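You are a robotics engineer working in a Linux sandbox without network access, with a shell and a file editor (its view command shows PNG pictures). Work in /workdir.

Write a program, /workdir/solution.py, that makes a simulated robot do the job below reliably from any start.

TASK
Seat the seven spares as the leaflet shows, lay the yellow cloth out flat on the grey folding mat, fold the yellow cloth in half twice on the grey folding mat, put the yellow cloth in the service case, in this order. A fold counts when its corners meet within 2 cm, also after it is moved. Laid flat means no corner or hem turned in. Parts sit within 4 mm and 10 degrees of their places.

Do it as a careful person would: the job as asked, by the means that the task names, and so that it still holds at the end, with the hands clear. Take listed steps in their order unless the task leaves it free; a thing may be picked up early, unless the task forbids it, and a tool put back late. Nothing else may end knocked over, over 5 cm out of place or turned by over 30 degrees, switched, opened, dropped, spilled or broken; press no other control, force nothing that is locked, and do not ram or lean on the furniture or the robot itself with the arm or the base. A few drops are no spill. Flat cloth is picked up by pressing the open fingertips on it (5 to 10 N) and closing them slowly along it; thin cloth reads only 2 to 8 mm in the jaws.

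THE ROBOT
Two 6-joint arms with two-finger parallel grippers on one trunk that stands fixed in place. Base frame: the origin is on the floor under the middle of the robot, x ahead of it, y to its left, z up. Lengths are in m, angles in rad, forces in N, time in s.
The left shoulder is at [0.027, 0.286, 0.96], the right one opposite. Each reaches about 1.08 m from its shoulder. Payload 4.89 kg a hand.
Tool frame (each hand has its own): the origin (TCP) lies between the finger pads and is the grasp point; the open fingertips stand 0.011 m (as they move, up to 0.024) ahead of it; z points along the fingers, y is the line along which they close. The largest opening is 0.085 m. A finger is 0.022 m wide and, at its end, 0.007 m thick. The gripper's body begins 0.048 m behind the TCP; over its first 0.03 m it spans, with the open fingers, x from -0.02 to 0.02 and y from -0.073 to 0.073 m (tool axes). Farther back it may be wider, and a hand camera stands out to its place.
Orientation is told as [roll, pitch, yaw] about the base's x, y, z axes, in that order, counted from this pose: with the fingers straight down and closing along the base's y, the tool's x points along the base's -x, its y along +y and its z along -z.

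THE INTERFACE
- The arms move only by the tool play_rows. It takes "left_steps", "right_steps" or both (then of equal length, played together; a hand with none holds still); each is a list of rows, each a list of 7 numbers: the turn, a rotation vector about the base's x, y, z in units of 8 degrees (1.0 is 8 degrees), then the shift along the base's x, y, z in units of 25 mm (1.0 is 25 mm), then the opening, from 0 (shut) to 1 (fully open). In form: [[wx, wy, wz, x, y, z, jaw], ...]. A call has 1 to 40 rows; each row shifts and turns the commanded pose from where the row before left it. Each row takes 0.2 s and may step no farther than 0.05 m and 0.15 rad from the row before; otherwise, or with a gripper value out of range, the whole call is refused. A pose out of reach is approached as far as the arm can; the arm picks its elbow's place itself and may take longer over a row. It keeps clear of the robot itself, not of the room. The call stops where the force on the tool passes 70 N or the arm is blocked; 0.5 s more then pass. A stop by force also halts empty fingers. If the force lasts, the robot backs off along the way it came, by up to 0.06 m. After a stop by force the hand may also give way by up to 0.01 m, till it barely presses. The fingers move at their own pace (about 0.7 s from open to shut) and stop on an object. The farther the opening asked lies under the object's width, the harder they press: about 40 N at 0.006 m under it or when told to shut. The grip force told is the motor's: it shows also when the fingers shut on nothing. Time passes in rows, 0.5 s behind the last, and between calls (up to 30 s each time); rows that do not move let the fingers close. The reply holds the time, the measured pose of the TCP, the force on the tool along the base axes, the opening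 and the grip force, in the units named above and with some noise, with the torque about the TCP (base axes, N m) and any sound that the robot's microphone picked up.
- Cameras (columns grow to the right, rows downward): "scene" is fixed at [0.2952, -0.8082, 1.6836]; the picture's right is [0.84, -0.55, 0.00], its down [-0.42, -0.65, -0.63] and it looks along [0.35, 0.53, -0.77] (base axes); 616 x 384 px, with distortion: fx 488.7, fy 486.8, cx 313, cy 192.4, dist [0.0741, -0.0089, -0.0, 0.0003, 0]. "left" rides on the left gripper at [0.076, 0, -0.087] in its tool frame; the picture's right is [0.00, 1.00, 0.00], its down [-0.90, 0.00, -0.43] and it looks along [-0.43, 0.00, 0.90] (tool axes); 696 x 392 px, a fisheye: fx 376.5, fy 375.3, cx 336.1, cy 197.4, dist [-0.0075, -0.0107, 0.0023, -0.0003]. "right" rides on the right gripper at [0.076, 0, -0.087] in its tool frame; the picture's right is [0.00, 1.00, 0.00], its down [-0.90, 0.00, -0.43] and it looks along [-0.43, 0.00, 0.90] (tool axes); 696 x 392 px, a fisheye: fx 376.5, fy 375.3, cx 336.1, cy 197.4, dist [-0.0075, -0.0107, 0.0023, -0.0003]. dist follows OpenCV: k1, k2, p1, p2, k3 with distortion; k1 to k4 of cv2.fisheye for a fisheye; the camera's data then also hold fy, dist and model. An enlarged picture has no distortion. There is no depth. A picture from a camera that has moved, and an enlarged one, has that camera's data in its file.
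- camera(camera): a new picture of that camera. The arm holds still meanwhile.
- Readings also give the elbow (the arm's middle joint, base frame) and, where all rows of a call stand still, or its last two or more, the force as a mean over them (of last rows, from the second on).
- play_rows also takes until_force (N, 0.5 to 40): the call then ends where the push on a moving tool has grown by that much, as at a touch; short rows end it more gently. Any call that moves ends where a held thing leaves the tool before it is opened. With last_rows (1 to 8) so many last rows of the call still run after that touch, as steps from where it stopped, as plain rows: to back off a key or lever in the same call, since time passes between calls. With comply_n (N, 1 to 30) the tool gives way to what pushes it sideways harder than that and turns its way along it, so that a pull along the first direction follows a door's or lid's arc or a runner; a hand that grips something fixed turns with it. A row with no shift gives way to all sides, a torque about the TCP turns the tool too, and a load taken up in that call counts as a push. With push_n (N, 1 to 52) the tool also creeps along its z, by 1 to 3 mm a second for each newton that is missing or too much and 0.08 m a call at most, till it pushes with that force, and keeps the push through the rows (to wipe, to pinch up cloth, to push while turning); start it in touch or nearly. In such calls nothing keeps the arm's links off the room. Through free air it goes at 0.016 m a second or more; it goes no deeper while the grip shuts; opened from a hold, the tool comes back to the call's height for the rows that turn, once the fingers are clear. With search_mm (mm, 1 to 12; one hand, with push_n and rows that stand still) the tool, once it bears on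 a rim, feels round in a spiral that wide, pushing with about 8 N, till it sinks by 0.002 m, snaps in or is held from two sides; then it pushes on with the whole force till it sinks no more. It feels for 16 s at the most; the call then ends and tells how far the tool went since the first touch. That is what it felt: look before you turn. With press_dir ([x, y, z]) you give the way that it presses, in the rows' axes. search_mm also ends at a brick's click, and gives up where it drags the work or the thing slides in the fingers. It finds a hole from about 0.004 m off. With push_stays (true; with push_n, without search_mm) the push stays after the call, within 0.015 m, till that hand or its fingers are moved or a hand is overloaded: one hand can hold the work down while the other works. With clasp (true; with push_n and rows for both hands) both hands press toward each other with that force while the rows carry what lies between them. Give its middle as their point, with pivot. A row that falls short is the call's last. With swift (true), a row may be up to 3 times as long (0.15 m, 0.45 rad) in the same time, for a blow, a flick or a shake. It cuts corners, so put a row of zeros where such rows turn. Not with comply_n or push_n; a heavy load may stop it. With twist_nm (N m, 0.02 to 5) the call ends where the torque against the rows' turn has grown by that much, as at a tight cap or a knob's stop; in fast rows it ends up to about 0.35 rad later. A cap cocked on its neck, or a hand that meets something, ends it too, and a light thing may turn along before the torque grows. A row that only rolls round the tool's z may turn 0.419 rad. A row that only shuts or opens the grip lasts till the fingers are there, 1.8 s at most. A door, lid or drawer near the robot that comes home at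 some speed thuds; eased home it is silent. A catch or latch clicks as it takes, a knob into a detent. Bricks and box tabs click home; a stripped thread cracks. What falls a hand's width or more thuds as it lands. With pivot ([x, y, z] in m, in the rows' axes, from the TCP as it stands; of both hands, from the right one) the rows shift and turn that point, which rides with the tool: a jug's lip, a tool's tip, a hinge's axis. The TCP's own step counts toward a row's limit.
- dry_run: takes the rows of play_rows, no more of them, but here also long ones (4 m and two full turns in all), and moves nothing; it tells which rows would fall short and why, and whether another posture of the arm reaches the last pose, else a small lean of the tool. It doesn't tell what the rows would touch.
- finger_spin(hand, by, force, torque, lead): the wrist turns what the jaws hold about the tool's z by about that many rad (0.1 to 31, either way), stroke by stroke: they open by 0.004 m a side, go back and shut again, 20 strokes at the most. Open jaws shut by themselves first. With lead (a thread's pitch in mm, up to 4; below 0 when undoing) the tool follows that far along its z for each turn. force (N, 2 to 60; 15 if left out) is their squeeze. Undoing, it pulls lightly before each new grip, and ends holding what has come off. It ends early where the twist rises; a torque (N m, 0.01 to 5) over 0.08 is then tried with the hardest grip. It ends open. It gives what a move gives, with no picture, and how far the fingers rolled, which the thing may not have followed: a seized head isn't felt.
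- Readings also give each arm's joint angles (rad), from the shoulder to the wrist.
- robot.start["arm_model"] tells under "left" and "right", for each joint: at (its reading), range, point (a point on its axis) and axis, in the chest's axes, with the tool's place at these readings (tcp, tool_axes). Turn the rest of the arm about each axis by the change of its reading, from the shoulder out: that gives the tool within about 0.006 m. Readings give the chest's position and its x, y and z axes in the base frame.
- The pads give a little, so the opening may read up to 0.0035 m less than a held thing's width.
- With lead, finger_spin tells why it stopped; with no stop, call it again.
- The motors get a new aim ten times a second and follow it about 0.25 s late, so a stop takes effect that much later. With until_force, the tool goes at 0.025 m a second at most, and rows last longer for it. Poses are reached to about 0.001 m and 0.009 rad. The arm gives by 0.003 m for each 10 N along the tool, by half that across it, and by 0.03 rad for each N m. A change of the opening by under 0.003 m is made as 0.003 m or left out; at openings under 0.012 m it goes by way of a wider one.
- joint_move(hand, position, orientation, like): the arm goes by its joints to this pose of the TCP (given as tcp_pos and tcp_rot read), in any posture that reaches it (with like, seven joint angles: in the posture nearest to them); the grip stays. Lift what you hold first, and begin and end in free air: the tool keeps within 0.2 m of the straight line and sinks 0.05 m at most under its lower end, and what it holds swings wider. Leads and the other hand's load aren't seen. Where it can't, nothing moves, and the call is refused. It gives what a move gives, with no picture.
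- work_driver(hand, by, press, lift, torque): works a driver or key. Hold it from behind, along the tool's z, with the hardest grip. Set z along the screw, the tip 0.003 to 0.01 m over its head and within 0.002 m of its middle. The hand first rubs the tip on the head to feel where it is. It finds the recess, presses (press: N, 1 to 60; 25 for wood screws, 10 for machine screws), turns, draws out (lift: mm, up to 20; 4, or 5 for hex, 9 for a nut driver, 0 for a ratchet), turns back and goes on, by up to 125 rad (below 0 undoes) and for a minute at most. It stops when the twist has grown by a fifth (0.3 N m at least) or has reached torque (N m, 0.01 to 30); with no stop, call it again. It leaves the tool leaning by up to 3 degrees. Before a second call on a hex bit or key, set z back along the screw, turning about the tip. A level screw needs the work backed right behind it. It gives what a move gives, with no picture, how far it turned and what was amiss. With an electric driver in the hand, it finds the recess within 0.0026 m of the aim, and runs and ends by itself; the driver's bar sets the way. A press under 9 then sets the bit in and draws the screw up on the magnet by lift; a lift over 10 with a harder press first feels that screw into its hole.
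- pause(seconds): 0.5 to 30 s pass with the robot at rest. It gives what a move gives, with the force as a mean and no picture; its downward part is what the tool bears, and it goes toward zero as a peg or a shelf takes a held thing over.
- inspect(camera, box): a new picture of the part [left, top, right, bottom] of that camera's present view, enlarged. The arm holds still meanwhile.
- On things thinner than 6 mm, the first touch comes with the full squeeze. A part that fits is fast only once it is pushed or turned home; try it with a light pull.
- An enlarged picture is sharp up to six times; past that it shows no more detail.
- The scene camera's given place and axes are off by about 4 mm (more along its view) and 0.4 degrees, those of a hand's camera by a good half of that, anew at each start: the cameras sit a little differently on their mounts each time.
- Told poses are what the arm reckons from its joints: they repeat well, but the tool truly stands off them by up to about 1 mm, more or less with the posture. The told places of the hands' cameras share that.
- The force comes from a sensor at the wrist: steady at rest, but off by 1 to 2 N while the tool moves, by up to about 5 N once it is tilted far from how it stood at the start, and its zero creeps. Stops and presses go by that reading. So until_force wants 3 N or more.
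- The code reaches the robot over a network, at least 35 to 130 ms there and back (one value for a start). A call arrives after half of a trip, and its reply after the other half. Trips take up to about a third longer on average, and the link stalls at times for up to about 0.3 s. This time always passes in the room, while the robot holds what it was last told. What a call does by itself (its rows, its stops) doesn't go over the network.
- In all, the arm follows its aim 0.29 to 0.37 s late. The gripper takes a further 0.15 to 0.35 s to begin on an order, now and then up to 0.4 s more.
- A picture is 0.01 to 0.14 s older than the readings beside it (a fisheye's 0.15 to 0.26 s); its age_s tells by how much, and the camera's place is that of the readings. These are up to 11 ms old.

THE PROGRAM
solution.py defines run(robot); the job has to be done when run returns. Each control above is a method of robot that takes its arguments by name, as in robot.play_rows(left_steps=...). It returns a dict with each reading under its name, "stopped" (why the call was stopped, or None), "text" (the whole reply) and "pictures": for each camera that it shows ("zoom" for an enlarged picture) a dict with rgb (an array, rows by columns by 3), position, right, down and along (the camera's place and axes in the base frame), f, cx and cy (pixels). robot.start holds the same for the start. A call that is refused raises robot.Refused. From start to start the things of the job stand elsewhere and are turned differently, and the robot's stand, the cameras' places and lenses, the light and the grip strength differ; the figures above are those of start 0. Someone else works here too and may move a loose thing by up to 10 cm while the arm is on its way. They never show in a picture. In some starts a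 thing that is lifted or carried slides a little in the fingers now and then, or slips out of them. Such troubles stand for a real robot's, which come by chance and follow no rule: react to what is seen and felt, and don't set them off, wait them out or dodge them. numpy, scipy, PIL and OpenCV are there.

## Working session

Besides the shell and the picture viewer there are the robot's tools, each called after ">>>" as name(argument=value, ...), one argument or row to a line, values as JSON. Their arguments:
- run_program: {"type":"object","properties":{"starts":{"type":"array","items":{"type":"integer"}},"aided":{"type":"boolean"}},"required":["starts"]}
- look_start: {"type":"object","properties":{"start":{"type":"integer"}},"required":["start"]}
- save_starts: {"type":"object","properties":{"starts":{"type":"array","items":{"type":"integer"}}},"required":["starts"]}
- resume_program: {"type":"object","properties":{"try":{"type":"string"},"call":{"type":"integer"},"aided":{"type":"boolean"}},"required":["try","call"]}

Start 0 reads:
clock: 0.0
left_tcp_pos: [0.6267, 0.1404, 1.0169]
left_tcp_rot: [0.0, 0.0, 0.0]
left_ft_force: [0.0, 0.0, 0.0]
left_wrist_torque: [0.0, 0.0, 0.0]
left_width: 0.0851
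left_finger_force: 0.0
left_joint angles: [0.244, 0.333, 0.0, 1.503, 1.836, 1.571, 0.244]
left_elbow: [0.1928, 0.38, 1.362]
right_tcp_pos: [0.3425, -0.6894, 0.9981]
right_tcp_rot: [0.0, 0.003, -0.002]
right_ft_force: [0.0, 0.0, 0.0]
right_wrist_torque: [0.0, 0.0, 0.0]
right_width: 0.0851
right_finger_force: 0.1
right_joint angles: [-1.11, -0.241, 0.0, 2.157, 1.913, 1.573, -1.11]
right_elbow: [0.0212, -0.3261, 1.3731]
chest position: [0.0001, -0.0001, 0.9601]
chest axes: [[1.0, 0.0, 0.0], [0.0, 1.0, 0.0], [0.0, 0.0, 1.0]]
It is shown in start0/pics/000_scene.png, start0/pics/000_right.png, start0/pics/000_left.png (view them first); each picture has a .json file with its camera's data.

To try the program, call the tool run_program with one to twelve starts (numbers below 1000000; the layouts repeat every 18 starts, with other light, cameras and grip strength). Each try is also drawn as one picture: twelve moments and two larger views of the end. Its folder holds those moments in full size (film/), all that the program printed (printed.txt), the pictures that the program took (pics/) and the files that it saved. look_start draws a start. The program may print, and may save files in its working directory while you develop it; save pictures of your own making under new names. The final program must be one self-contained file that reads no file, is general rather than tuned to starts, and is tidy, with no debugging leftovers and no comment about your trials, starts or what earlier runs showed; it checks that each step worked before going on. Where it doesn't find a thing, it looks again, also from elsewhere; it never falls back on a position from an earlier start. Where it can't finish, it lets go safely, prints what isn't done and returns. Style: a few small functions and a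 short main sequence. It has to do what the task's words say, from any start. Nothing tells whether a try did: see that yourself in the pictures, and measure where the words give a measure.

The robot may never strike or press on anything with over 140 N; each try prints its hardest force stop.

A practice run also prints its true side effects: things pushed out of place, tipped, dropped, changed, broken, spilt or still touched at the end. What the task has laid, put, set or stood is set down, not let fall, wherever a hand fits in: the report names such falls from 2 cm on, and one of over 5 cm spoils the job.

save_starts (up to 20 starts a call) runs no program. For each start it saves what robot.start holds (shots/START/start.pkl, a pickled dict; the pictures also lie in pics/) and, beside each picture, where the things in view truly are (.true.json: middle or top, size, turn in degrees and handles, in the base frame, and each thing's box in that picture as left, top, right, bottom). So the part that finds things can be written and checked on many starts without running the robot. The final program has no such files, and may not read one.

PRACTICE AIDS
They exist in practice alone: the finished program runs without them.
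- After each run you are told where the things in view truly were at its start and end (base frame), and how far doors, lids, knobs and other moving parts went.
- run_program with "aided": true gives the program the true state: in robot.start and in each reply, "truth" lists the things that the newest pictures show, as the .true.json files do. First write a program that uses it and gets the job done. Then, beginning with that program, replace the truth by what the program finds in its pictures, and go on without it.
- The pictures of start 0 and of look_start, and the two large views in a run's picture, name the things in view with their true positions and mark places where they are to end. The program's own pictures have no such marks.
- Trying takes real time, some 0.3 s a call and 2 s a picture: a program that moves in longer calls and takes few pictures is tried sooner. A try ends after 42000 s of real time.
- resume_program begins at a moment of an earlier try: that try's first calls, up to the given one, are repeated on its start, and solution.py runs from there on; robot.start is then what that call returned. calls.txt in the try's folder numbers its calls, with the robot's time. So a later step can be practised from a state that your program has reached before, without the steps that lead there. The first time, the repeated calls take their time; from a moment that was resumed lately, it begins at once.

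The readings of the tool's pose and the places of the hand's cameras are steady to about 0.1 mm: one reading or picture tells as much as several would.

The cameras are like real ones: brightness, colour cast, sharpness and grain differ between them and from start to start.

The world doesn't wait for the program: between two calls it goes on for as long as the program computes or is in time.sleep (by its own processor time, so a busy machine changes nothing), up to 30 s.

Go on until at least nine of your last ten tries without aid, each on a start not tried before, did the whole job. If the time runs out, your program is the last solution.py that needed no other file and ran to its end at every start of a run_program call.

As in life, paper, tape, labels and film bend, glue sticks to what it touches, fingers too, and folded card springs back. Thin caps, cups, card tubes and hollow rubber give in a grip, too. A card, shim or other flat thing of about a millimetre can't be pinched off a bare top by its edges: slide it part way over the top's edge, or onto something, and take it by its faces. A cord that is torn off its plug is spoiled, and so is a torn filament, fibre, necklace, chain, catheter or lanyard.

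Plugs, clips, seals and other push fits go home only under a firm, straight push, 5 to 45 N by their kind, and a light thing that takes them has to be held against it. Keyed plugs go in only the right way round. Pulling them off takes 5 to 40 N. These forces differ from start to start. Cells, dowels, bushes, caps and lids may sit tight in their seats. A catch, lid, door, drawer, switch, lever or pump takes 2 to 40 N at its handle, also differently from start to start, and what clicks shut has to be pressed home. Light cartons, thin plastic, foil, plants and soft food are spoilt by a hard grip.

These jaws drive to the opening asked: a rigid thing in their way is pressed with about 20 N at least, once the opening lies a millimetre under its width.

```bash
cd /workdir; ls -laR . | head -50; nproc; free -g; python3 -c "import cv2, numpy, scipy; print(cv2.__version__, numpy.__version__, scipy.__version__)"
```

```text
.:
total 16
drwxr-xr-x  4 agent agent 4096 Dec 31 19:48 .
drwxr-xr-x 22 root  root  4096 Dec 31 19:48 ..
drwxr-xr-x  2 agent agent 4096 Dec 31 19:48 pics
drwxr-xr-x  3 agent agent 4096 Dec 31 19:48 start0

./pics:
total 8
drwxr-xr-x 2 agent agent 4096 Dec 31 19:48 .
drwxr-xr-x 4 agent agent 4096 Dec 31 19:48 ..

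./start0:
total 12
drwxr-xr-x 3 agent agent 4096 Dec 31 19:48 .
drwxr-xr-x 4 agent agent 4096 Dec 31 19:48 ..
drwxr-xr-x 2 agent agent 4096 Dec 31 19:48 pics

./start0/pics:
total 1168
drwxr-xr-x 2 agent agent   4096 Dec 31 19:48 .
drwxr-xr-x 3 agent agent   4096 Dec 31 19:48 ..
-rw-r--r-- 1 agent agent    271 Jan  1  1970 000_left.json
-rw-r--r-- 1 agent agent 422992 Jan  1  1970 000_left.png
-rw-r--r-- 1 agent agent    274 Jan  1  1970 000_right.json
-rw-r--r-- 1 agent agent 385667 Jan  1  1970 000_right.png
-rw-r--r-- 1 agent agent    275 Jan  1  1970 000_scene.json
-rw-r--r-- 1 agent agent 358661 Jan  1  1970 000_scene.png
2
               total        used        free      shared  buff/cache   available
Mem:               3           0           3           0           0           3
Swap:              0           0           0
4.12.0 2.3.5 1.16.1
```

View /workdir/start0/pics/000_scene.png

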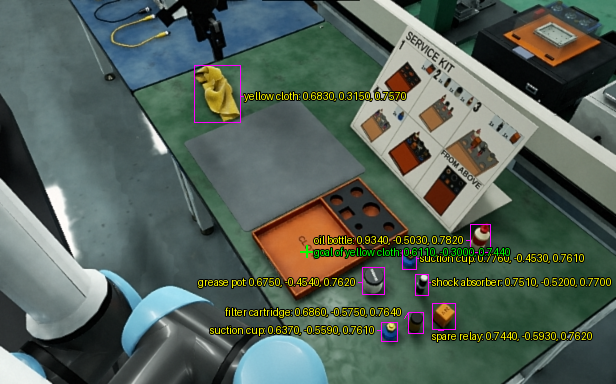

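View /workdir/start0/pics/000_right.png

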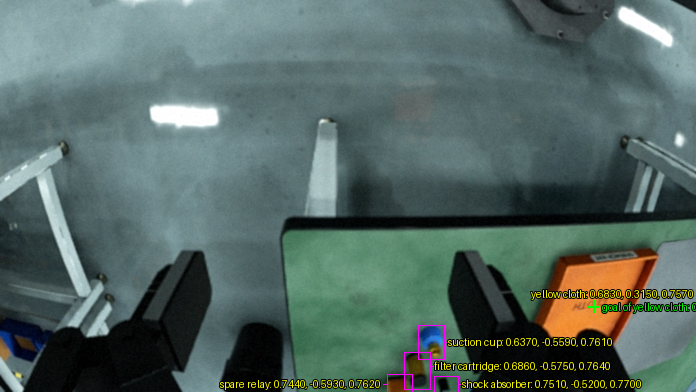

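View /workdir/start0/pics/000_left.png

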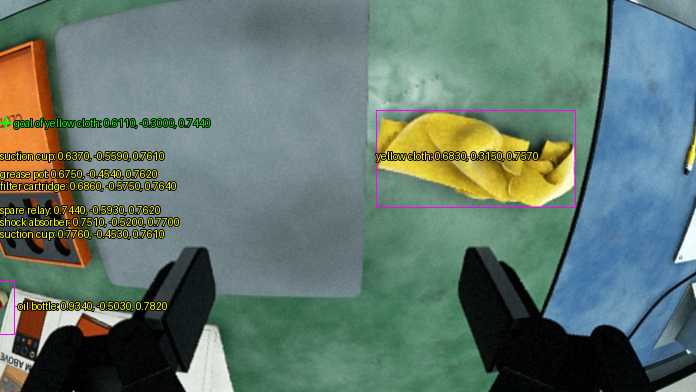

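>>> save_starts(
  starts=[0,1,2,3,4,5,6,7,8,9,10,11,12,13,14,15,16,17],
)

```text
shots/0: start.pkl, pics/000_scene.true.json, pics/000_right.true.json, pics/000_left.true.json
shots/1: start.pkl, pics/000_scene.true.json, pics/000_right.true.json, pics/000_left.true.json
shots/2: start.pkl, pics/000_scene.true.json, pics/000_right.true.json, pics/000_left.true.json
shots/3: start.pkl, pics/000_scene.true.json, pics/000_right.true.json, pics/000_left.true.json
shots/4: start.pkl, pics/000_scene.true.json, pics/000_right.true.json, pics/000_left.true.json
shots/5: start.pkl, pics/000_scene.true.json, pics/000_right.true.json, pics/000_left.true.json
shots/6: start.pkl, pics/000_scene.true.json, pics/000_right.true.json, pics/000_left.true.json
shots/7: start.pkl, pics/000_scene.true.json, pics/000_right.true.json, pics/000_left.true.json
shots/8: start.pkl, pics/000_scene.true.json, pics/000_right.true.json, pics/000_left.true.json
shots/9: start.pkl, pics/000_scene.true.json, pics/000_right.true.json, pics/000_left.true.json
shots/10: start.pkl, pics/000_scene.true.json, pics/000_right.true.json, pics/000_left.true.json
shots/11: start.pkl, pics/000_scene.true.json, pics/000_right.true.json, pics/000_left.true.json
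shots/12: start.pkl, pics/000_scene.true.json, pics/000_right.true.json, pics/000_left.true.json
shots/13: start.pkl, pics/000_scene.true.json, pics/000_right.true.json, pics/000_left.true.json
shots/14: start.pkl, pics/000_scene.true.json, pics/000_right.true.json, pics/000_left.true.json
shots/15: start.pkl, pics/000_scene.true.json, pics/000_right.true.json, pics/000_left.true.json
shots/16: start.pkl, pics/000_scene.true.json, pics/000_right.true.json, pics/000_left.true.json
shots/17: start.pkl, pics/000_scene.true.json, pics/000_right.true.json, pics/000_left.true.json
```

```bash
cd /workdir; cat start0/pics/*.json; ls -R . | head -80
```

```text
{"position": [0.5514, 0.1412, 1.1043], "right": [-0.0007, 1.0, 0.0005], "down": [0.903, 0.0005, 0.4297], "along": [0.4297, 0.0008, -0.903], "f": 376.5, "cx": 336.1, "cy": 197.4, "fy": 375.3, "dist": [-0.0075, -0.0107, 0.0023, -0.0003], "model": "fisheye", "age_s": 0.198}{"position": [0.2664, -0.6897, 1.0847], "right": [0.0002, 1.0, 0.0011], "down": [0.9042, -0.0007, 0.4272], "along": [0.4272, 0.0009, -0.9042], "f": 376.5, "cx": 336.1, "cy": 197.4, "fy": 375.3, "dist": [-0.0075, -0.0107, 0.0023, -0.0003], "model": "fisheye", "age_s": 0.206}{"position": [0.2952, -0.8082, 1.6836], "right": [0.8378, -0.5459, 0.0], "down": [-0.4225, -0.6484, -0.6334], "along": [0.3458, 0.5307, -0.7739], "f": 488.7, "cx": 313.0, "cy": 192.4, "fy": 486.8, "dist": [0.0741, -0.0089, -0.0, 0.0003, 0], "model": "radial", "age_s": 0.025}.:
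pics
shots
start0

./pics:

./shots:
0
1
10
11
12
13
14
15
16
17
2
3
4
5
6
7
8
9

./shots/0:
pics
start.pkl

./shots/0/pics:
000_left.json
000_left.png
000_left.true.json
000_right.json
000_right.png
000_right.true.json
000_scene.json
000_scene.png
000_scene.true.json

./shots/1:
pics
start.pkl

./shots/1/pics:
000_left.json
000_left.png
000_left.true.json
000_right.json
000_right.png
000_right.true.json
000_scene.json
000_scene.png
000_scene.true.json

./shots/10:
pics
start.pkl

./shots/10/pics:
000_left.json
000_left.png
000_left.true.json
000_right.json
000_right.png
000_right.true.json
000_scene.json
000_scene.png
000_scene.true.json

./shots/11:
pics
start.pkl

./shots/11/pics:
000_left.json
000_left.png
000_left.true.json
```

```bash
cd /workdir; cat shots/0/pics/000_scene.true.json; echo; python3 -c "
import pickle
s=pickle.load(open('shots/0/start.pkl','rb'))
for k,v in s.items():
    if k=='pictures':
        for c,p in v.items(): print(c,{a:(b.shape if a=='rgb' else b) for a,b in p.items()})
    else: print(k,repr(v))
"
python3 -c "
import cv2,numpy as np
ims=[cv2.imread(f'shots/{i}/pics/000_scene.png') for i in range(18)]
print([i.shape for i in ims])
for k in range(2):
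    rows=[np.hstack(ims[k*9+r*3:k*9+r*3+3]) for r in range(3)]
    cv2.imwrite(f'/tmp/sheet{k}.png',np.vstack(rows))
"
```

```text
{"time_s": 0.0, "things": [{"name": "oil bottle", "centre": [0.934, -0.503, 0.782], "size": [0.03, 0.03, 0.085], "yaw": -118.0, "tilt": 0, "foot_top_z": [0.74, 0.825], "box": [470, 224, 490, 252]}, {"name": "grease pot", "centre": [0.675, -0.454, 0.762], "size": [0.04, 0.04, 0.045], "yaw": -106.0, "tilt": 0, "foot_top_z": [0.74, 0.785], "box": [362, 267, 384, 294]}, {"name": "filter cartridge", "centre": [0.686, -0.575, 0.764], "size": [0.024, 0.024, 0.049], "yaw": 101.0, "tilt": 0, "foot_top_z": [0.74, 0.789], "box": [408, 312, 423, 333]}, {"name": "spare relay", "centre": [0.744, -0.593, 0.762], "size": [0.028, 0.028, 0.044], "yaw": -172.0, "tilt": 0, "foot_top_z": [0.74, 0.784], "box": [432, 303, 455, 329]}, {"name": "shock absorber", "centre": [0.751, -0.52, 0.77], "size": [0.02, 0.02, 0.061], "yaw": -180.0, "tilt": 0, "foot_top_z": [0.74, 0.801], "box": [415, 274, 428, 295]}, {"name": "suction cup", "centre": [0.637, -0.559, 0.761], "size": [0.03, 0.03, 0.043], "yaw": 163.0, "tilt": 0, "foot_top_z": [0.74, 0.783], "box": [381, 322, 397, 341]}, {"name": "suction cup", "centre": [0.776, -0.453, 0.761], "size": [0.03, 0.03, 0.043], "yaw": 144.0, "tilt": 0, "foot_top_z": [0.74, 0.783], "box": [402, 250, 416, 269]}, {"name": "yellow cloth", "centre": [0.683, 0.315, 0.757], "corners": [[0.703, 0.42, 0.754], [0.654, 0.404, 0.754], [0.639, 0.185, 0.741], [0.69, 0.181, 0.745]], "top_z": 0.797, "own_corners": [[0.713, 0.378, 0.741], [0.668, 0.319, 0.741], [0.639, 0.185, 0.741], [0.685, 0.328, 0.776]], "lies_open": 0.21, "box": [194, 65, 240, 122]}, {"name": "grey folding mat", "top": [0.688, -0.007, 0.742], "size": [0.356, 0.356], "yaw": -90.0},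 {"name": "case", "top": [0.611, -0.3, 0.744], "size": [0.184, 0.184], "yaw": -90.0}]}
stopped None
text 'clock: 0.0\nleft_tcp_pos: [0.6267, 0.1404, 1.0169]\nleft_tcp_rot: [0.0, 0.0, 0.0]\nleft_ft_force: [0.0, 0.0, 0.0]\nleft_wrist_torque: [0.0, 0.0, 0.0]\nleft_width: 0.0851\nleft_finger_force: 0.0\nleft_joint angles: [0.244, 0.333, 0.0, 1.503, 1.836, 1.571, 0.244]\nleft_elbow: [0.1928, 0.38, 1.362]\nright_tcp_pos: [0.3425, -0.6894, 0.9981]\nright_tcp_rot: [0.0, 0.003, -0.002]\nright_ft_force: [0.0, 0.0, 0.0]\nright_wrist_torque: [0.0, 0.0, 0.0]\nright_width: 0.0851\nright_finger_force: 0.1\nright_joint angles: [-1.11, -0.241, 0.0, 2.157, 1.913, 1.573, -1.11]\nright_elbow: [0.0212, -0.3261, 1.3731]\nchest position: [0.0001, -0.0001, 0.9601]\nchest axes: [[1.0, 0.0, 0.0], [0.0, 1.0, 0.0], [0.0, 0.0, 1.0]]'
clock 0.0
left_tcp_pos [0.6267, 0.1404, 1.0169]
left_tcp_rot [0.0, 0.0, 0.0]
left_ft_force [0.0, 0.0, 0.0]
left_wrist_torque [0.0, 0.0, 0.0]
left_width 0.0851
left_finger_force 0.0
left_joint angles [0.244, 0.333, 0.0, 1.503, 1.836, 1.571, 0.244]
left_elbow [0.1928, 0.38, 1.362]
right_tcp_pos [0.3425, -0.6894, 0.9981]
right_tcp_rot [0.0, 0.003, -0.002]
right_ft_force [0.0, 0.0, 0.0]
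right_wrist_torque [0.0, 0.0, 0.0]
right_width 0.0851
right_finger_force 0.1
right_joint angles [-1.11, -0.241, 0.0, 2.157, 1.913, 1.573, -1.11]
right_elbow [0.0212, -0.3261, 1.3731]
chest position [0.0001, -0.0001, 0.9601]
chest axes [[1.0, 0.0, 0.0], [0.0, 1.0, 0.0], [0.0, 0.0, 1.0]]
scene {'position': array([ 0.2952, -0.8082,  1.6836]), 'right': array([ 0.8378, -0.5459,  0.    ]), 'down': array([-0.4225, -0.6484, -0.6334]), 'along': array([ 0.3458,  0.5307, -0.7739]), 'f': 488.7, 'cx': 313.0, 'cy': 192.4, 'fy': 486.8, 'dist': array([ 0.0741, -0.0089, -0.    ,  0.0003,  0.    ]), 'model': 'radial', 'age_s': 0.025, 'rgb': (384, 616, 3)}
right {'position': array([ 0.2664, -0.6897,  1.0847]), 'right': array([2.0e-04, 1.0e+00, 1.1e-03]), 'down': array([ 9.042e-01, -7.000e-04,  4.272e-01]), 'along': array([ 4.272e-01,  9.000e-04, -9.042e-01]), 'f': 376.5, 'cx': 336.1, 'cy': 197.4, 'fy': 375.3, 'dist': array([-0.0075, -0.0107,  0.0023, -0.0003]), 'model': 'fisheye', 'age_s': 0.206, 'rgb': (392, 696, 3)}
left {'position': array([0.5514, 0.1412, 1.1043]), 'right': array([-7.e-04,  1.e+00,  5.e-04]), 'down': array([9.030e-01, 5.000e-04, 4.297e-01]), 'along': array([ 4.297e-01,  8.000e-04, -9.030e-01]), 'f': 376.5, 'cx': 336.1, 'cy': 197.4, 'fy': 375.3, 'dist': array([-0.0075, -0.0107,  0.0023, -0.0003]), 'model': 'fisheye', 'age_s': 0.198, 'rgb': (392, 696, 3)}
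arm_model {'left': {'at': [0.24452, 0.33371, 0.0, 1.50203, 1.83591, 1.5708, 0.24452], 'range': [[-2.96706, 2.96706], [-1.65806, 1.95477], [0.0, 0.0], [0.03491, 2.86234], [-1.15192, 4.76475], [-2.96706, 2.96706], [-3.05433, 3.05433]], 'point': [[0.06, 0.42, 0.0], [0.0266, 0.2861, 0.0], [0.0266, 0.2861, 0.0], [0.1934, 0.3795, 0.4016], [0.5605, 0.288, 0.2989], [0.5297, 0.1647, 0.2989], [0.6267, 0.1405, 0.1989]], 'axis': [[0.0, 0.0, -1.0], [0.242, 0.9703, 0.0], [0.0, 0.0, 0.0], [0.242, 0.9703, 0.0], [-0.242, -0.9703, 0.0], [0.9703, -0.242, 0.0], [0.0, 0.0, 1.0]], 'slides': [False, False, False, False, False, False, False], 'tcp': [0.6267, 0.1405, 0.0568], 'tool_axes': [[-1.0, 0.0, 0.0], [0.0, 1.0, 0.0], [0.0, 0.0, -1.0]]}, 'right': {'at': [-1.11055, -0.24138, 0.0, 2.15705, 1.91375, 1.57324, -1.10951], 'range': [[-2.96706, 2.96706], [-1.65806, 1.95477], [0.0, 0.0], [0.03491, 2.86234], [-1.15192, 4.76475], [-2.96706, 2.96706], [-3.05433, 3.05433]], 'point': [[0.06, -0.42, 0.0], [0.1836, -0.3587, 0.0], [0.1836, -0.3587, 0.0], [0.0211, -0.3259, 0.4127], [0.185, -0.6564, 0.2801], [0.2988, -0.6, 0.2801], [0.3429, -0.6895, 0.1799]], 'axis': [[0.0, 0.0, 1.0], [0.8959, 0.4442, 0.0], [0.0, 0.0, 0.0], [0.8959, 0.4442, 0.0], [-0.8959, -0.4442, 0.0], [-0.4442, 0.8959, 0.002], [-0.0031, 0.0007, -1.0]], 'slides': [False, False, False, False, False, False, False], 'tcp': [0.3425, -0.6894, 0.0379], 'tool_axes': [[-1.0, 0.0009, 0.0031], [0.0009, 1.0, 0.0007], [-0.0031, 0.0007, -1.0]]}}
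[(384, 616, 3), (384, 616, 3), (384, 616, 3), (384, 616, 3), (384, 616, 3), (384, 616, 3), (384, 616, 3), (384, 616, 3), (384, 616, 3), (384, 616, 3), (384, 616, 3), (384, 616, 3), (384, 616, 3), (384, 616, 3), (384, 616, 3), (384, 616, 3), (384, 616, 3), (384, 616, 3)]
```

View /tmp/sheet0.png

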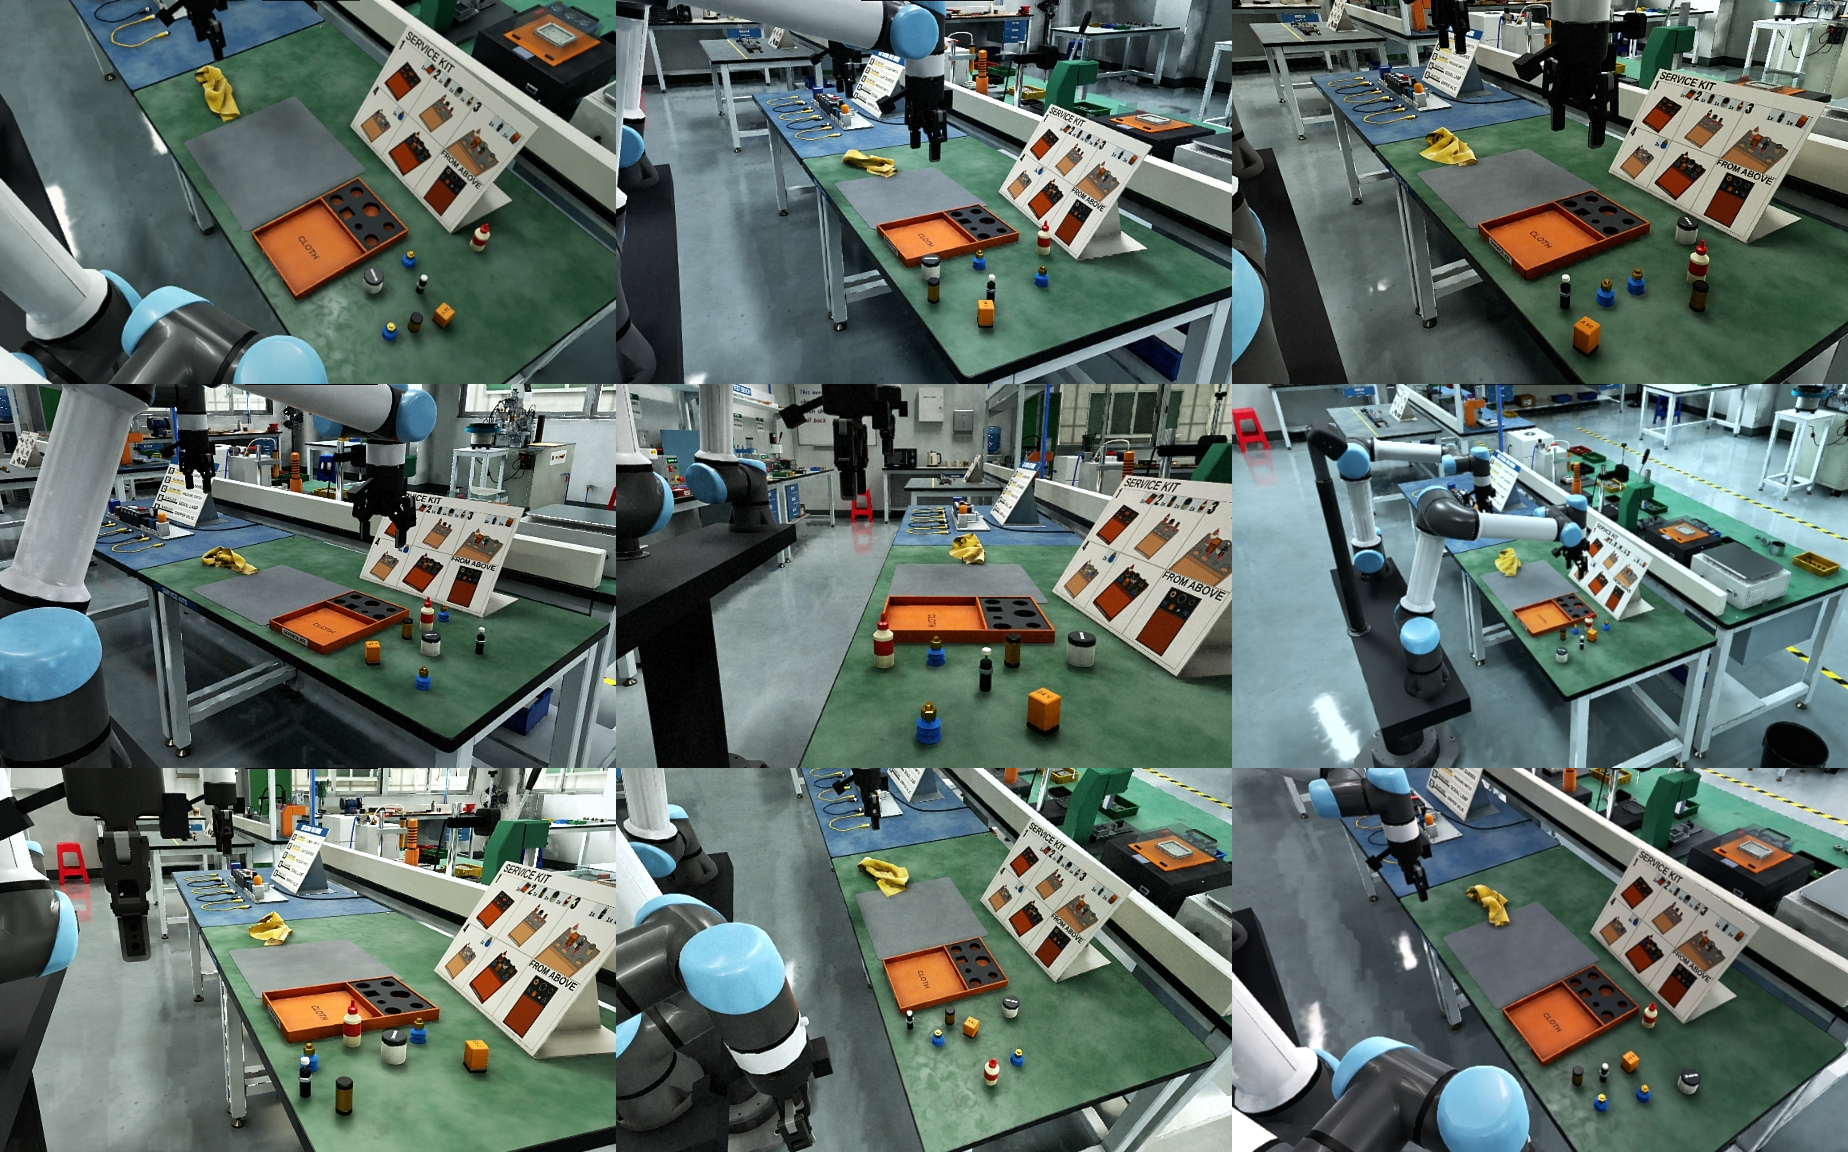

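View /tmp/sheet1.png

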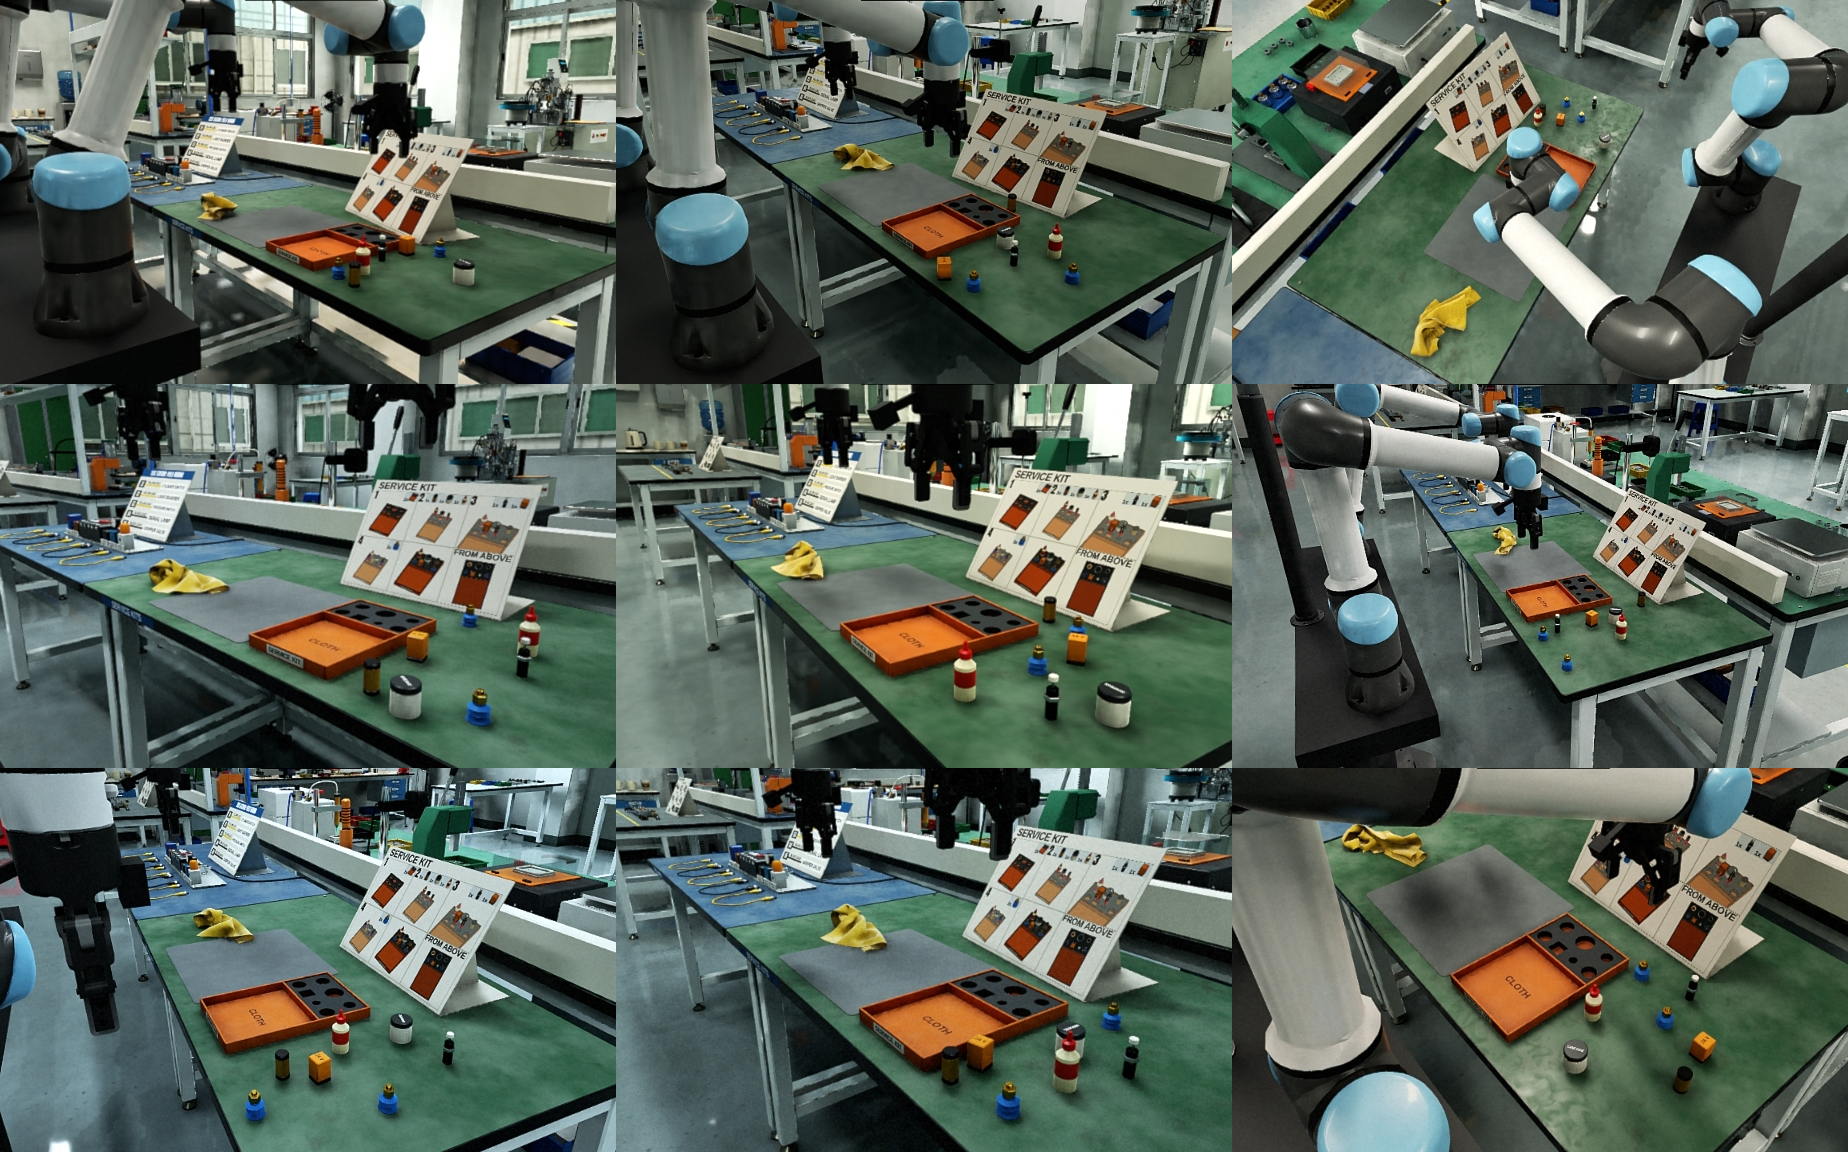

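```bash
cd /workdir; python3 -c "
import json,pickle,numpy as np
for i in range(18):
    t=json.load(open(f'shots/{i}/pics/000_scene.true.json'))['things']
    s=pickle.load(open(f'shots/{i}/start.pkl','rb'))
    print(i,'L',s['left_tcp_pos'],'R',s['right_tcp_pos'],'cam',s['pictures']['scene']['position'], s['chest position'])
    print('   ',' | '.join('%s %s %s'%(x['name'][:6],x.get('centre',x.get('top')),x.get('yaw',x.get('lies_open'))) +(' '+str(x['size']) if 'top' in x else '') for x in t))
"
```

```text
0 L [0.6267, 0.1404, 1.0169] R [0.3425, -0.6894, 0.9981] cam [ 0.2952 -0.8082  1.6836] [0.0001, -0.0001, 0.9601]
    oil bo [0.934, -0.503, 0.782] -118.0 | grease [0.675, -0.454, 0.762] -106.0 | filter [0.686, -0.575, 0.764] 101.0 | spare  [0.744, -0.593, 0.762] -172.0 | shock  [0.751, -0.52, 0.77] -180.0 | suctio [0.637, -0.559, 0.761] 163.0 | suctio [0.776, -0.453, 0.761] 144.0 | yellow [0.683, 0.315, 0.757] 0.21 | grey f [0.688, -0.007, 0.742] -90.0 [0.356, 0.356] | case [0.611, -0.3, 0.744] -90.0 [0.184, 0.184]
1 L [0.6686, 0.3297, 1.0262] R [0.6517, -0.2704, 1.0258] cam [ 0.2397 -1.1481  1.3471] [0.0, -0.0001, 0.9599]
    oil bo [0.94, -0.318, 0.782] -106.0 | grease [0.653, -0.298, 0.762] 153.0 | filter [0.619, -0.382, 0.764] -80.0 | spare  [0.674, -0.489, 0.762] -115.0 | shock  [0.721, -0.434, 0.77] 25.0 | suctio [0.855, -0.425, 0.761] -136.0 | suctio [0.769, -0.311, 0.761] -42.0 | yellow [0.759, 0.424, 0.756] 0.22 | grey f [0.788, 0.143, 0.742] -90.0 [0.356, 0.356] | case [0.711, -0.15, 0.744] -90.0 [0.184, 0.184] | servic [0.77, -0.15, 0.752] -90.0
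2 L [0.5352, 0.1667, 1.085] R [0.5263, -0.2988, 1.0243] cam [ 0.1503 -0.7909  1.2297] [0.0003, 0.0, 0.96]
    oil bo [0.721, -0.407, 0.782] 119.0 | grease [0.813, -0.306, 0.762] 61.0 | filter [0.666, -0.454, 0.764] -89.0 | spare  [0.462, -0.425, 0.762] 104.0 | shock  [0.487, -0.337, 0.77] 34.0 | suctio [0.615, -0.368, 0.761] 58.0 | suctio [0.552, -0.362, 0.761] -19.0 | yellow [0.602, 0.429, 0.756] 0.29 | grey f [0.638, 0.143, 0.742] -90.0 [0.356, 0.356] | case [0.561, -0.15, 0.744] -90.0 [0.184, 0.184] | servic [0.62, -0.15, 0.752] -90.0
3 L [0.6443, 0.2318, 1.0451] R [0.7184, -0.3645, 1.0026] cam [-0.068  -1.0149  1.2712] [0.0, 0.0, 0.9598]
    oil bo [0.897, -0.367, 0.782] -72.0 | grease [0.801, -0.446, 0.762] -34.0 | filter [0.823, -0.366, 0.764] 146.0 | spare  [0.675, -0.389, 0.762] -39.0 | shock  [0.879, -0.519, 0.77] 53.0 | suctio [0.674, -0.519, 0.761] -158.0 | suctio [0.975, -0.364, 0.761] 104.0 | yellow [0.827, 0.386, 0.758] 0.2 | grey f [0.788, 0.093, 0.742] -90.0 [0.356, 0.356] | case [0.711, -0.2, 0.744] -90.0 [0.184, 0.184] | servic [0.77, -0.2, 0.752] -90.0
4 L [0.5453, 0.1298, 1.0598] R [0.5472, -0.4493, 1.0072] cam [ 0.6585 -1.1406  1.0643] [-0.0, -0.0, 0.96]
    oil bo [0.587, -0.482, 0.782] -54.0 | grease [0.892, -0.469, 0.762] 78.0 | filter [0.785, -0.481, 0.764] -173.0 | spare  [0.793, -0.647, 0.762] -53.0 | shock  [0.735, -0.557, 0.77] -1.0 | suctio [0.668, -0.472, 0.761] 156.0 | suctio [0.657, -0.666, 0.761] 96.0 | yellow [0.782, 0.294, 0.756] 0.24 | grey f [0.738, -0.007, 0.742] -90.0 [0.356, 0.356] | case [0.661, -0.3, 0.744] -90.0 [0.184, 0.184] | servic [0.72, -0.3, 0.752] -90.0
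5 L [0.5284, 0.1867, 1.0856] R [0.6805, -0.3372, 1.0276] cam [-0.1913 -1.7595  1.9769] [-0.0001, 0.0, 0.9599]
    oil bo [0.745, -0.353, 0.782] -79.0 | grease [0.556, -0.467, 0.762] -44.0 | filter [0.623, -0.359, 0.764] -164.0 | spare  [0.72, -0.419, 0.762] -159.0 | shock  [0.656, -0.448, 0.77] -2.0 | suctio [0.812, -0.382, 0.761] -62.0 | suctio [0.687, -0.347, 0.761] 118.0 | yellow [0.692, 0.316, 0.759] 0.27 | grey f [0.688, 0.093, 0.742] -90.0 [0.356, 0.356] | case [0.611, -0.2, 0.744] -90.0 [0.184, 0.184] | servic [0.67, -0.2, 0.752] -90.0 | leafle [0.985, -0.148, 0.873] -90.0
6 L [0.5535, 0.0894, 1.0254] R [0.3433, -0.6911, 1.0419] cam [ 0.3528 -1.1615  1.1678] [0.0, -0.0001, 0.96]
    oil bo [0.673, -0.433, 0.782] -173.0 | grease [0.718, -0.503, 0.762] -128.0 | filter [0.587, -0.608, 0.764] 53.0 | spare  [0.827, -0.57, 0.762] -104.0 | shock  [0.548, -0.555, 0.77] 123.0 | suctio [0.577, -0.484, 0.761] 6.0 | suctio [0.79, -0.458, 0.761] -117.0 | yellow [0.728, 0.305, 0.753] 0.24 | grey f [0.738, -0.007, 0.742] -90.0 [0.356, 0.356] | case [0.661, -0.3, 0.744] -90.0 [0.184, 0.184]
7 L [0.6405, 0.1597, 1.0286] R [0.3511, -0.6728, 1.0237] cam [ 0.436  -0.9726  1.5588] [0.0001, -0.0001, 0.9601]
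    oil bo [0.706, -0.586, 0.782] 12.0 | grease [0.834, -0.428, 0.762] 146.0 | filter [0.678, -0.408, 0.764] -180.0 | spare  [0.714, -0.457, 0.762] 127.0 | shock  [0.579, -0.393, 0.77] -14.0 | suctio [0.631, -0.455, 0.761] 70.0 | suctio [0.784, -0.562, 0.761] -161.0 | yellow [0.682, 0.306, 0.756] 0.31 | grey f [0.738, 0.043, 0.742] -90.0 [0.356, 0.356] | case [0.661, -0.25, 0.744] -90.0 [0.184, 0.184]
8 L [0.5518, 0.0969, 0.9892] R [0.3682, -0.6856, 0.9962] cam [ 0.3145 -0.86    1.6328] [-0.0001, -0.0001, 0.9601]
    oil bo [0.915, -0.437, 0.782] -35.0 | grease [0.866, -0.615, 0.762] 156.0 | filter [0.664, -0.47, 0.764] -76.0 | spare  [0.787, -0.508, 0.762] 1.0 | shock  [0.716, -0.5, 0.77] 161.0 | suctio [0.672, -0.546, 0.761] 86.0 | suctio [0.764, -0.58, 0.761] 141.0 | yellow [0.816, 0.244, 0.756] 0.2 | grey f [0.788, -0.007, 0.742] -90.0 [0.356, 0.356] | case [0.711, -0.3, 0.744] -90.0 [0.184, 0.184]
9 L [0.5511, 0.1011, 1.079] R [0.712, -0.3703, 0.9914] cam [-0.1087 -1.173   1.1192] [-0.0001, -0.0, 0.96]
    oil bo [0.596, -0.418, 0.782] -74.0 | grease [0.727, -0.577, 0.762] 83.0 | filter [0.535, -0.46, 0.764] -36.0 | spare  [0.771, -0.384, 0.762] -3.0 | shock  [0.689, -0.383, 0.77] -36.0 | suctio [0.827, -0.437, 0.761] 128.0 | suctio [0.541, -0.405, 0.761] -92.0 | yellow [0.605, 0.3, 0.759] 0.24 | grey f [0.688, 0.043, 0.742] -90.0 [0.356, 0.356] | case [0.611, -0.25, 0.744] -90.0 [0.184, 0.184] | servic [0.67, -0.25, 0.752] -90.0 | leafle [0.996, -0.174, 0.873] -104.0
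10 L [0.6012, 0.1793, 1.0209] R [0.5798, -0.3198, 0.9943] cam [-0.0728 -1.1542  1.3416] [-0.0001, -0.0001, 0.9599]
    oil bo [0.764, -0.508, 0.782] 168.0 | grease [0.708, -0.406, 0.762] 177.0 | filter [0.862, -0.275, 0.764] -8.0 | spare  [0.506, -0.426, 0.762] 57.0 | shock  [0.662, -0.48, 0.77] -15.0 | suctio [0.529, -0.496, 0.761] -21.0 | suctio [0.713, -0.599, 0.761] -133.0 | yellow [0.73, 0.33, 0.758] 0.29 | grey f [0.688, 0.043, 0.742] -90.0 [0.356, 0.356] | case [0.611, -0.25, 0.744] -90.0 [0.184, 0.184] | servic [0.67, -0.25, 0.752] -90.0
11 L [0.5579, 0.0557, 1.0221] R [0.3633, -0.6793, 1.0057] cam [0.2164 0.569  2.0699] [-0.0001, 0.0, 0.9601]
    oil bo [0.803, -0.431, 0.782] 118.0 | grease [0.537, -0.457, 0.762] 60.0 | filter [0.811, -0.483, 0.764] -111.0 | spare  [0.727, -0.472, 0.762] 104.0 | shock  [0.649, -0.605, 0.77] 89.0 | suctio [0.751, -0.567, 0.761] -89.0 | suctio [0.665, -0.525, 0.761] -108.0 | yellow [0.686, 0.376, 0.754] 0.25 | grey f [0.688, 0.043, 0.742] -90.0 [0.356, 0.356] | case [0.611, -0.25, 0.744] -90.0 [0.184, 0.184] | servic [0.67, -0.25, 0.752] -90.0
12 L [0.5441, 0.1353, 1.0695] R [0.6154, -0.4204, 1.0883] cam [ 0.0867 -0.804   1.0735] [-0.0001, 0.0, 0.96]
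    oil bo [0.884, -0.511, 0.782] -78.0 | grease [0.577, -0.48, 0.762] -122.0 | filter [0.588, -0.416, 0.764] -89.0 | spare  [0.734, -0.395, 0.762] 105.0 | shock  [0.796, -0.54, 0.77] -61.0 | suctio [0.629, -0.555, 0.761] 43.0 | suctio [0.948, -0.373, 0.761] 165.0 | yellow [0.7, 0.299, 0.758] 0.29 | grey f [0.738, 0.043, 0.742] -90.0 [0.356, 0.356] | case [0.661, -0.25, 0.744] -90.0 [0.184, 0.184] | servic [0.72, -0.25, 0.752] -90.0
13 L [0.6995, 0.2994, 1.0284] R [0.6154, -0.2575, 1.0165] cam [ 0.2397 -0.8145  1.1087] [-0.0001, -0.0001, 0.96]
    oil bo [0.629, -0.302, 0.782] 110.0 | grease [0.757, -0.445, 0.762] -88.0 | filter [0.938, -0.156, 0.764] -130.0 | spare  [0.847, -0.306, 0.762] -53.0 | shock  [0.693, -0.402, 0.77] -120.0 | suctio [0.921, -0.241, 0.761] -131.0 | suctio [0.77, -0.298, 0.761] 11.0 | yellow [0.667, 0.476, 0.757] 0.27 | grey f [0.738, 0.193, 0.742] -90.0 [0.356, 0.356] | case [0.661, -0.1, 0.744] -90.0 [0.184, 0.184] | servic [0.72, -0.1, 0.752] -90.0
14 L [0.6454, 0.2737, 1.0178] R [0.5039, -0.2454, 1.0435] cam [ 0.0337 -1.4417  1.5817] [0.0, -0.0002, 0.9602]
    oil bo [0.74, -0.381, 0.782] -55.0 | grease [0.772, -0.297, 0.762] 154.0 | filter [0.901, -0.245, 0.764] 14.0 | spare  [0.696, -0.284, 0.762] 16.0 | shock  [0.582, -0.279, 0.77] -59.0 | suctio [0.528, -0.294, 0.761] 20.0 | suctio [0.531, -0.45, 0.761] 20.0 | yellow [0.675, 0.438, 0.757] 0.2 | grey f [0.688, 0.193, 0.742] -90.0 [0.356, 0.356] | case [0.611, -0.1, 0.744] -90.0 [0.184, 0.184] | servic [0.67, -0.1, 0.752] -90.0
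15 L [0.5533, 0.0884, 1.0707] R [0.3375, -0.697, 1.0472] cam [ 0.3476 -1.1407  1.2601] [0.0002, 0.0002, 0.96]
    oil bo [0.71, -0.474, 0.782] 166.0 | grease [0.831, -0.489, 0.762] 71.0 | filter [0.586, -0.5, 0.764] -41.0 | spare  [0.639, -0.533, 0.762] -82.0 | shock  [0.861, -0.587, 0.77] 22.0 | suctio [0.515, -0.566, 0.761] 69.0 | suctio [0.702, -0.641, 0.761] 84.0 | yellow [0.691, 0.24, 0.758] 0.24 | grey f [0.688, -0.007, 0.742] -90.0 [0.356, 0.356] | case [0.611, -0.3, 0.744] -90.0 [0.184, 0.184]
16 L [0.6937, 0.1919, 0.9831] R [0.6367, -0.3631, 1.0667] cam [ 0.2747 -0.7996  1.1475] [0.0, -0.0001, 0.9598]
    oil bo [0.754, -0.432, 0.782] -143.0 | grease [0.824, -0.38, 0.762] 177.0 | filter [0.637, -0.333, 0.764] -78.0 | spare  [0.693, -0.33, 0.762] -74.0 | shock  [0.846, -0.465, 0.77] -45.0 | suctio [0.656, -0.427, 0.761] 129.0 | suctio [0.949, -0.363, 0.761] 12.0 | yellow [0.826, 0.31, 0.759] 0.28 | grey f [0.788, 0.093, 0.742] -90.0 [0.356, 0.356] | case [0.711, -0.2, 0.744] -90.0 [0.184, 0.184] | servic [0.77, -0.2, 0.752] -90.0
17 L [0.6385, 0.2504, 1.0291] R [0.5618, -0.2771, 0.9932] cam [ 0.0383 -0.6998  1.4731] [-0.0, 0.0001, 0.96]
    oil bo [0.477, -0.294, 0.782] -4.0 | grease [0.381, -0.353, 0.762] -58.0 | filter [0.485, -0.496, 0.764] 82.0 | spare  [0.562, -0.474, 0.762] 3.0 | shock  [0.65, -0.379, 0.77] -166.0 | suctio [0.568, -0.39, 0.761] 111.0 | suctio [0.623, -0.282, 0.761] -71.0 | yellow [0.442, 0.478, 0.756] 0.23 | grey f [0.488, 0.143, 0.742] -90.0 [0.356, 0.356] | case [0.411, -0.15, 0.744] -90.0 [0.184, 0.184] | servic [0.47, -0.15, 0.752] -90.0 | leafle [0.81, -0.159, 0.873] -91.0
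```

```bash
cd /workdir; cat > solution.py <<'EOF'
import numpy as np, pickle
from scipy.spatial.transform import Rotation as Rot

def run(robot):
    print([m for m in dir(robot) if not m.startswith('_')])
    print(robot.start.get('truth'))
    r = robot.inspect(camera='scene', box=[340, 90, 560, 240])
    print(r['text'], {k: (v if k != 'rgb' else v.shape) for k, v in r['pictures']['zoom'].items()})
    for box in ([370, 95, 470, 160], [440, 100, 550, 175], [340, 145, 440, 210], [420, 160, 530, 230]):
        r = robot.inspect(camera='scene', box=box)
    r = robot.camera(camera='right')
    print(r.keys(), r['text'])
    r = robot.play_rows(right_steps=[[0, 0, 0, 0.2, 0.3, -0.3, 1]] * 12)
    print(r.keys(), r['text'], r['pictures'].keys())
    print(r.get('truth'))
    r = robot.inspect(camera='right', box=[200, 100, 500, 300])
    print(r['text'], {k: (v if k != 'rgb' else v.shape) for k, v in r['pictures']['zoom'].items()})
    print(robot.dry_run(right_steps=[[0, 0, 0, 20, 0, 0, 1]]))
EOF
```

```text
(no output)
```

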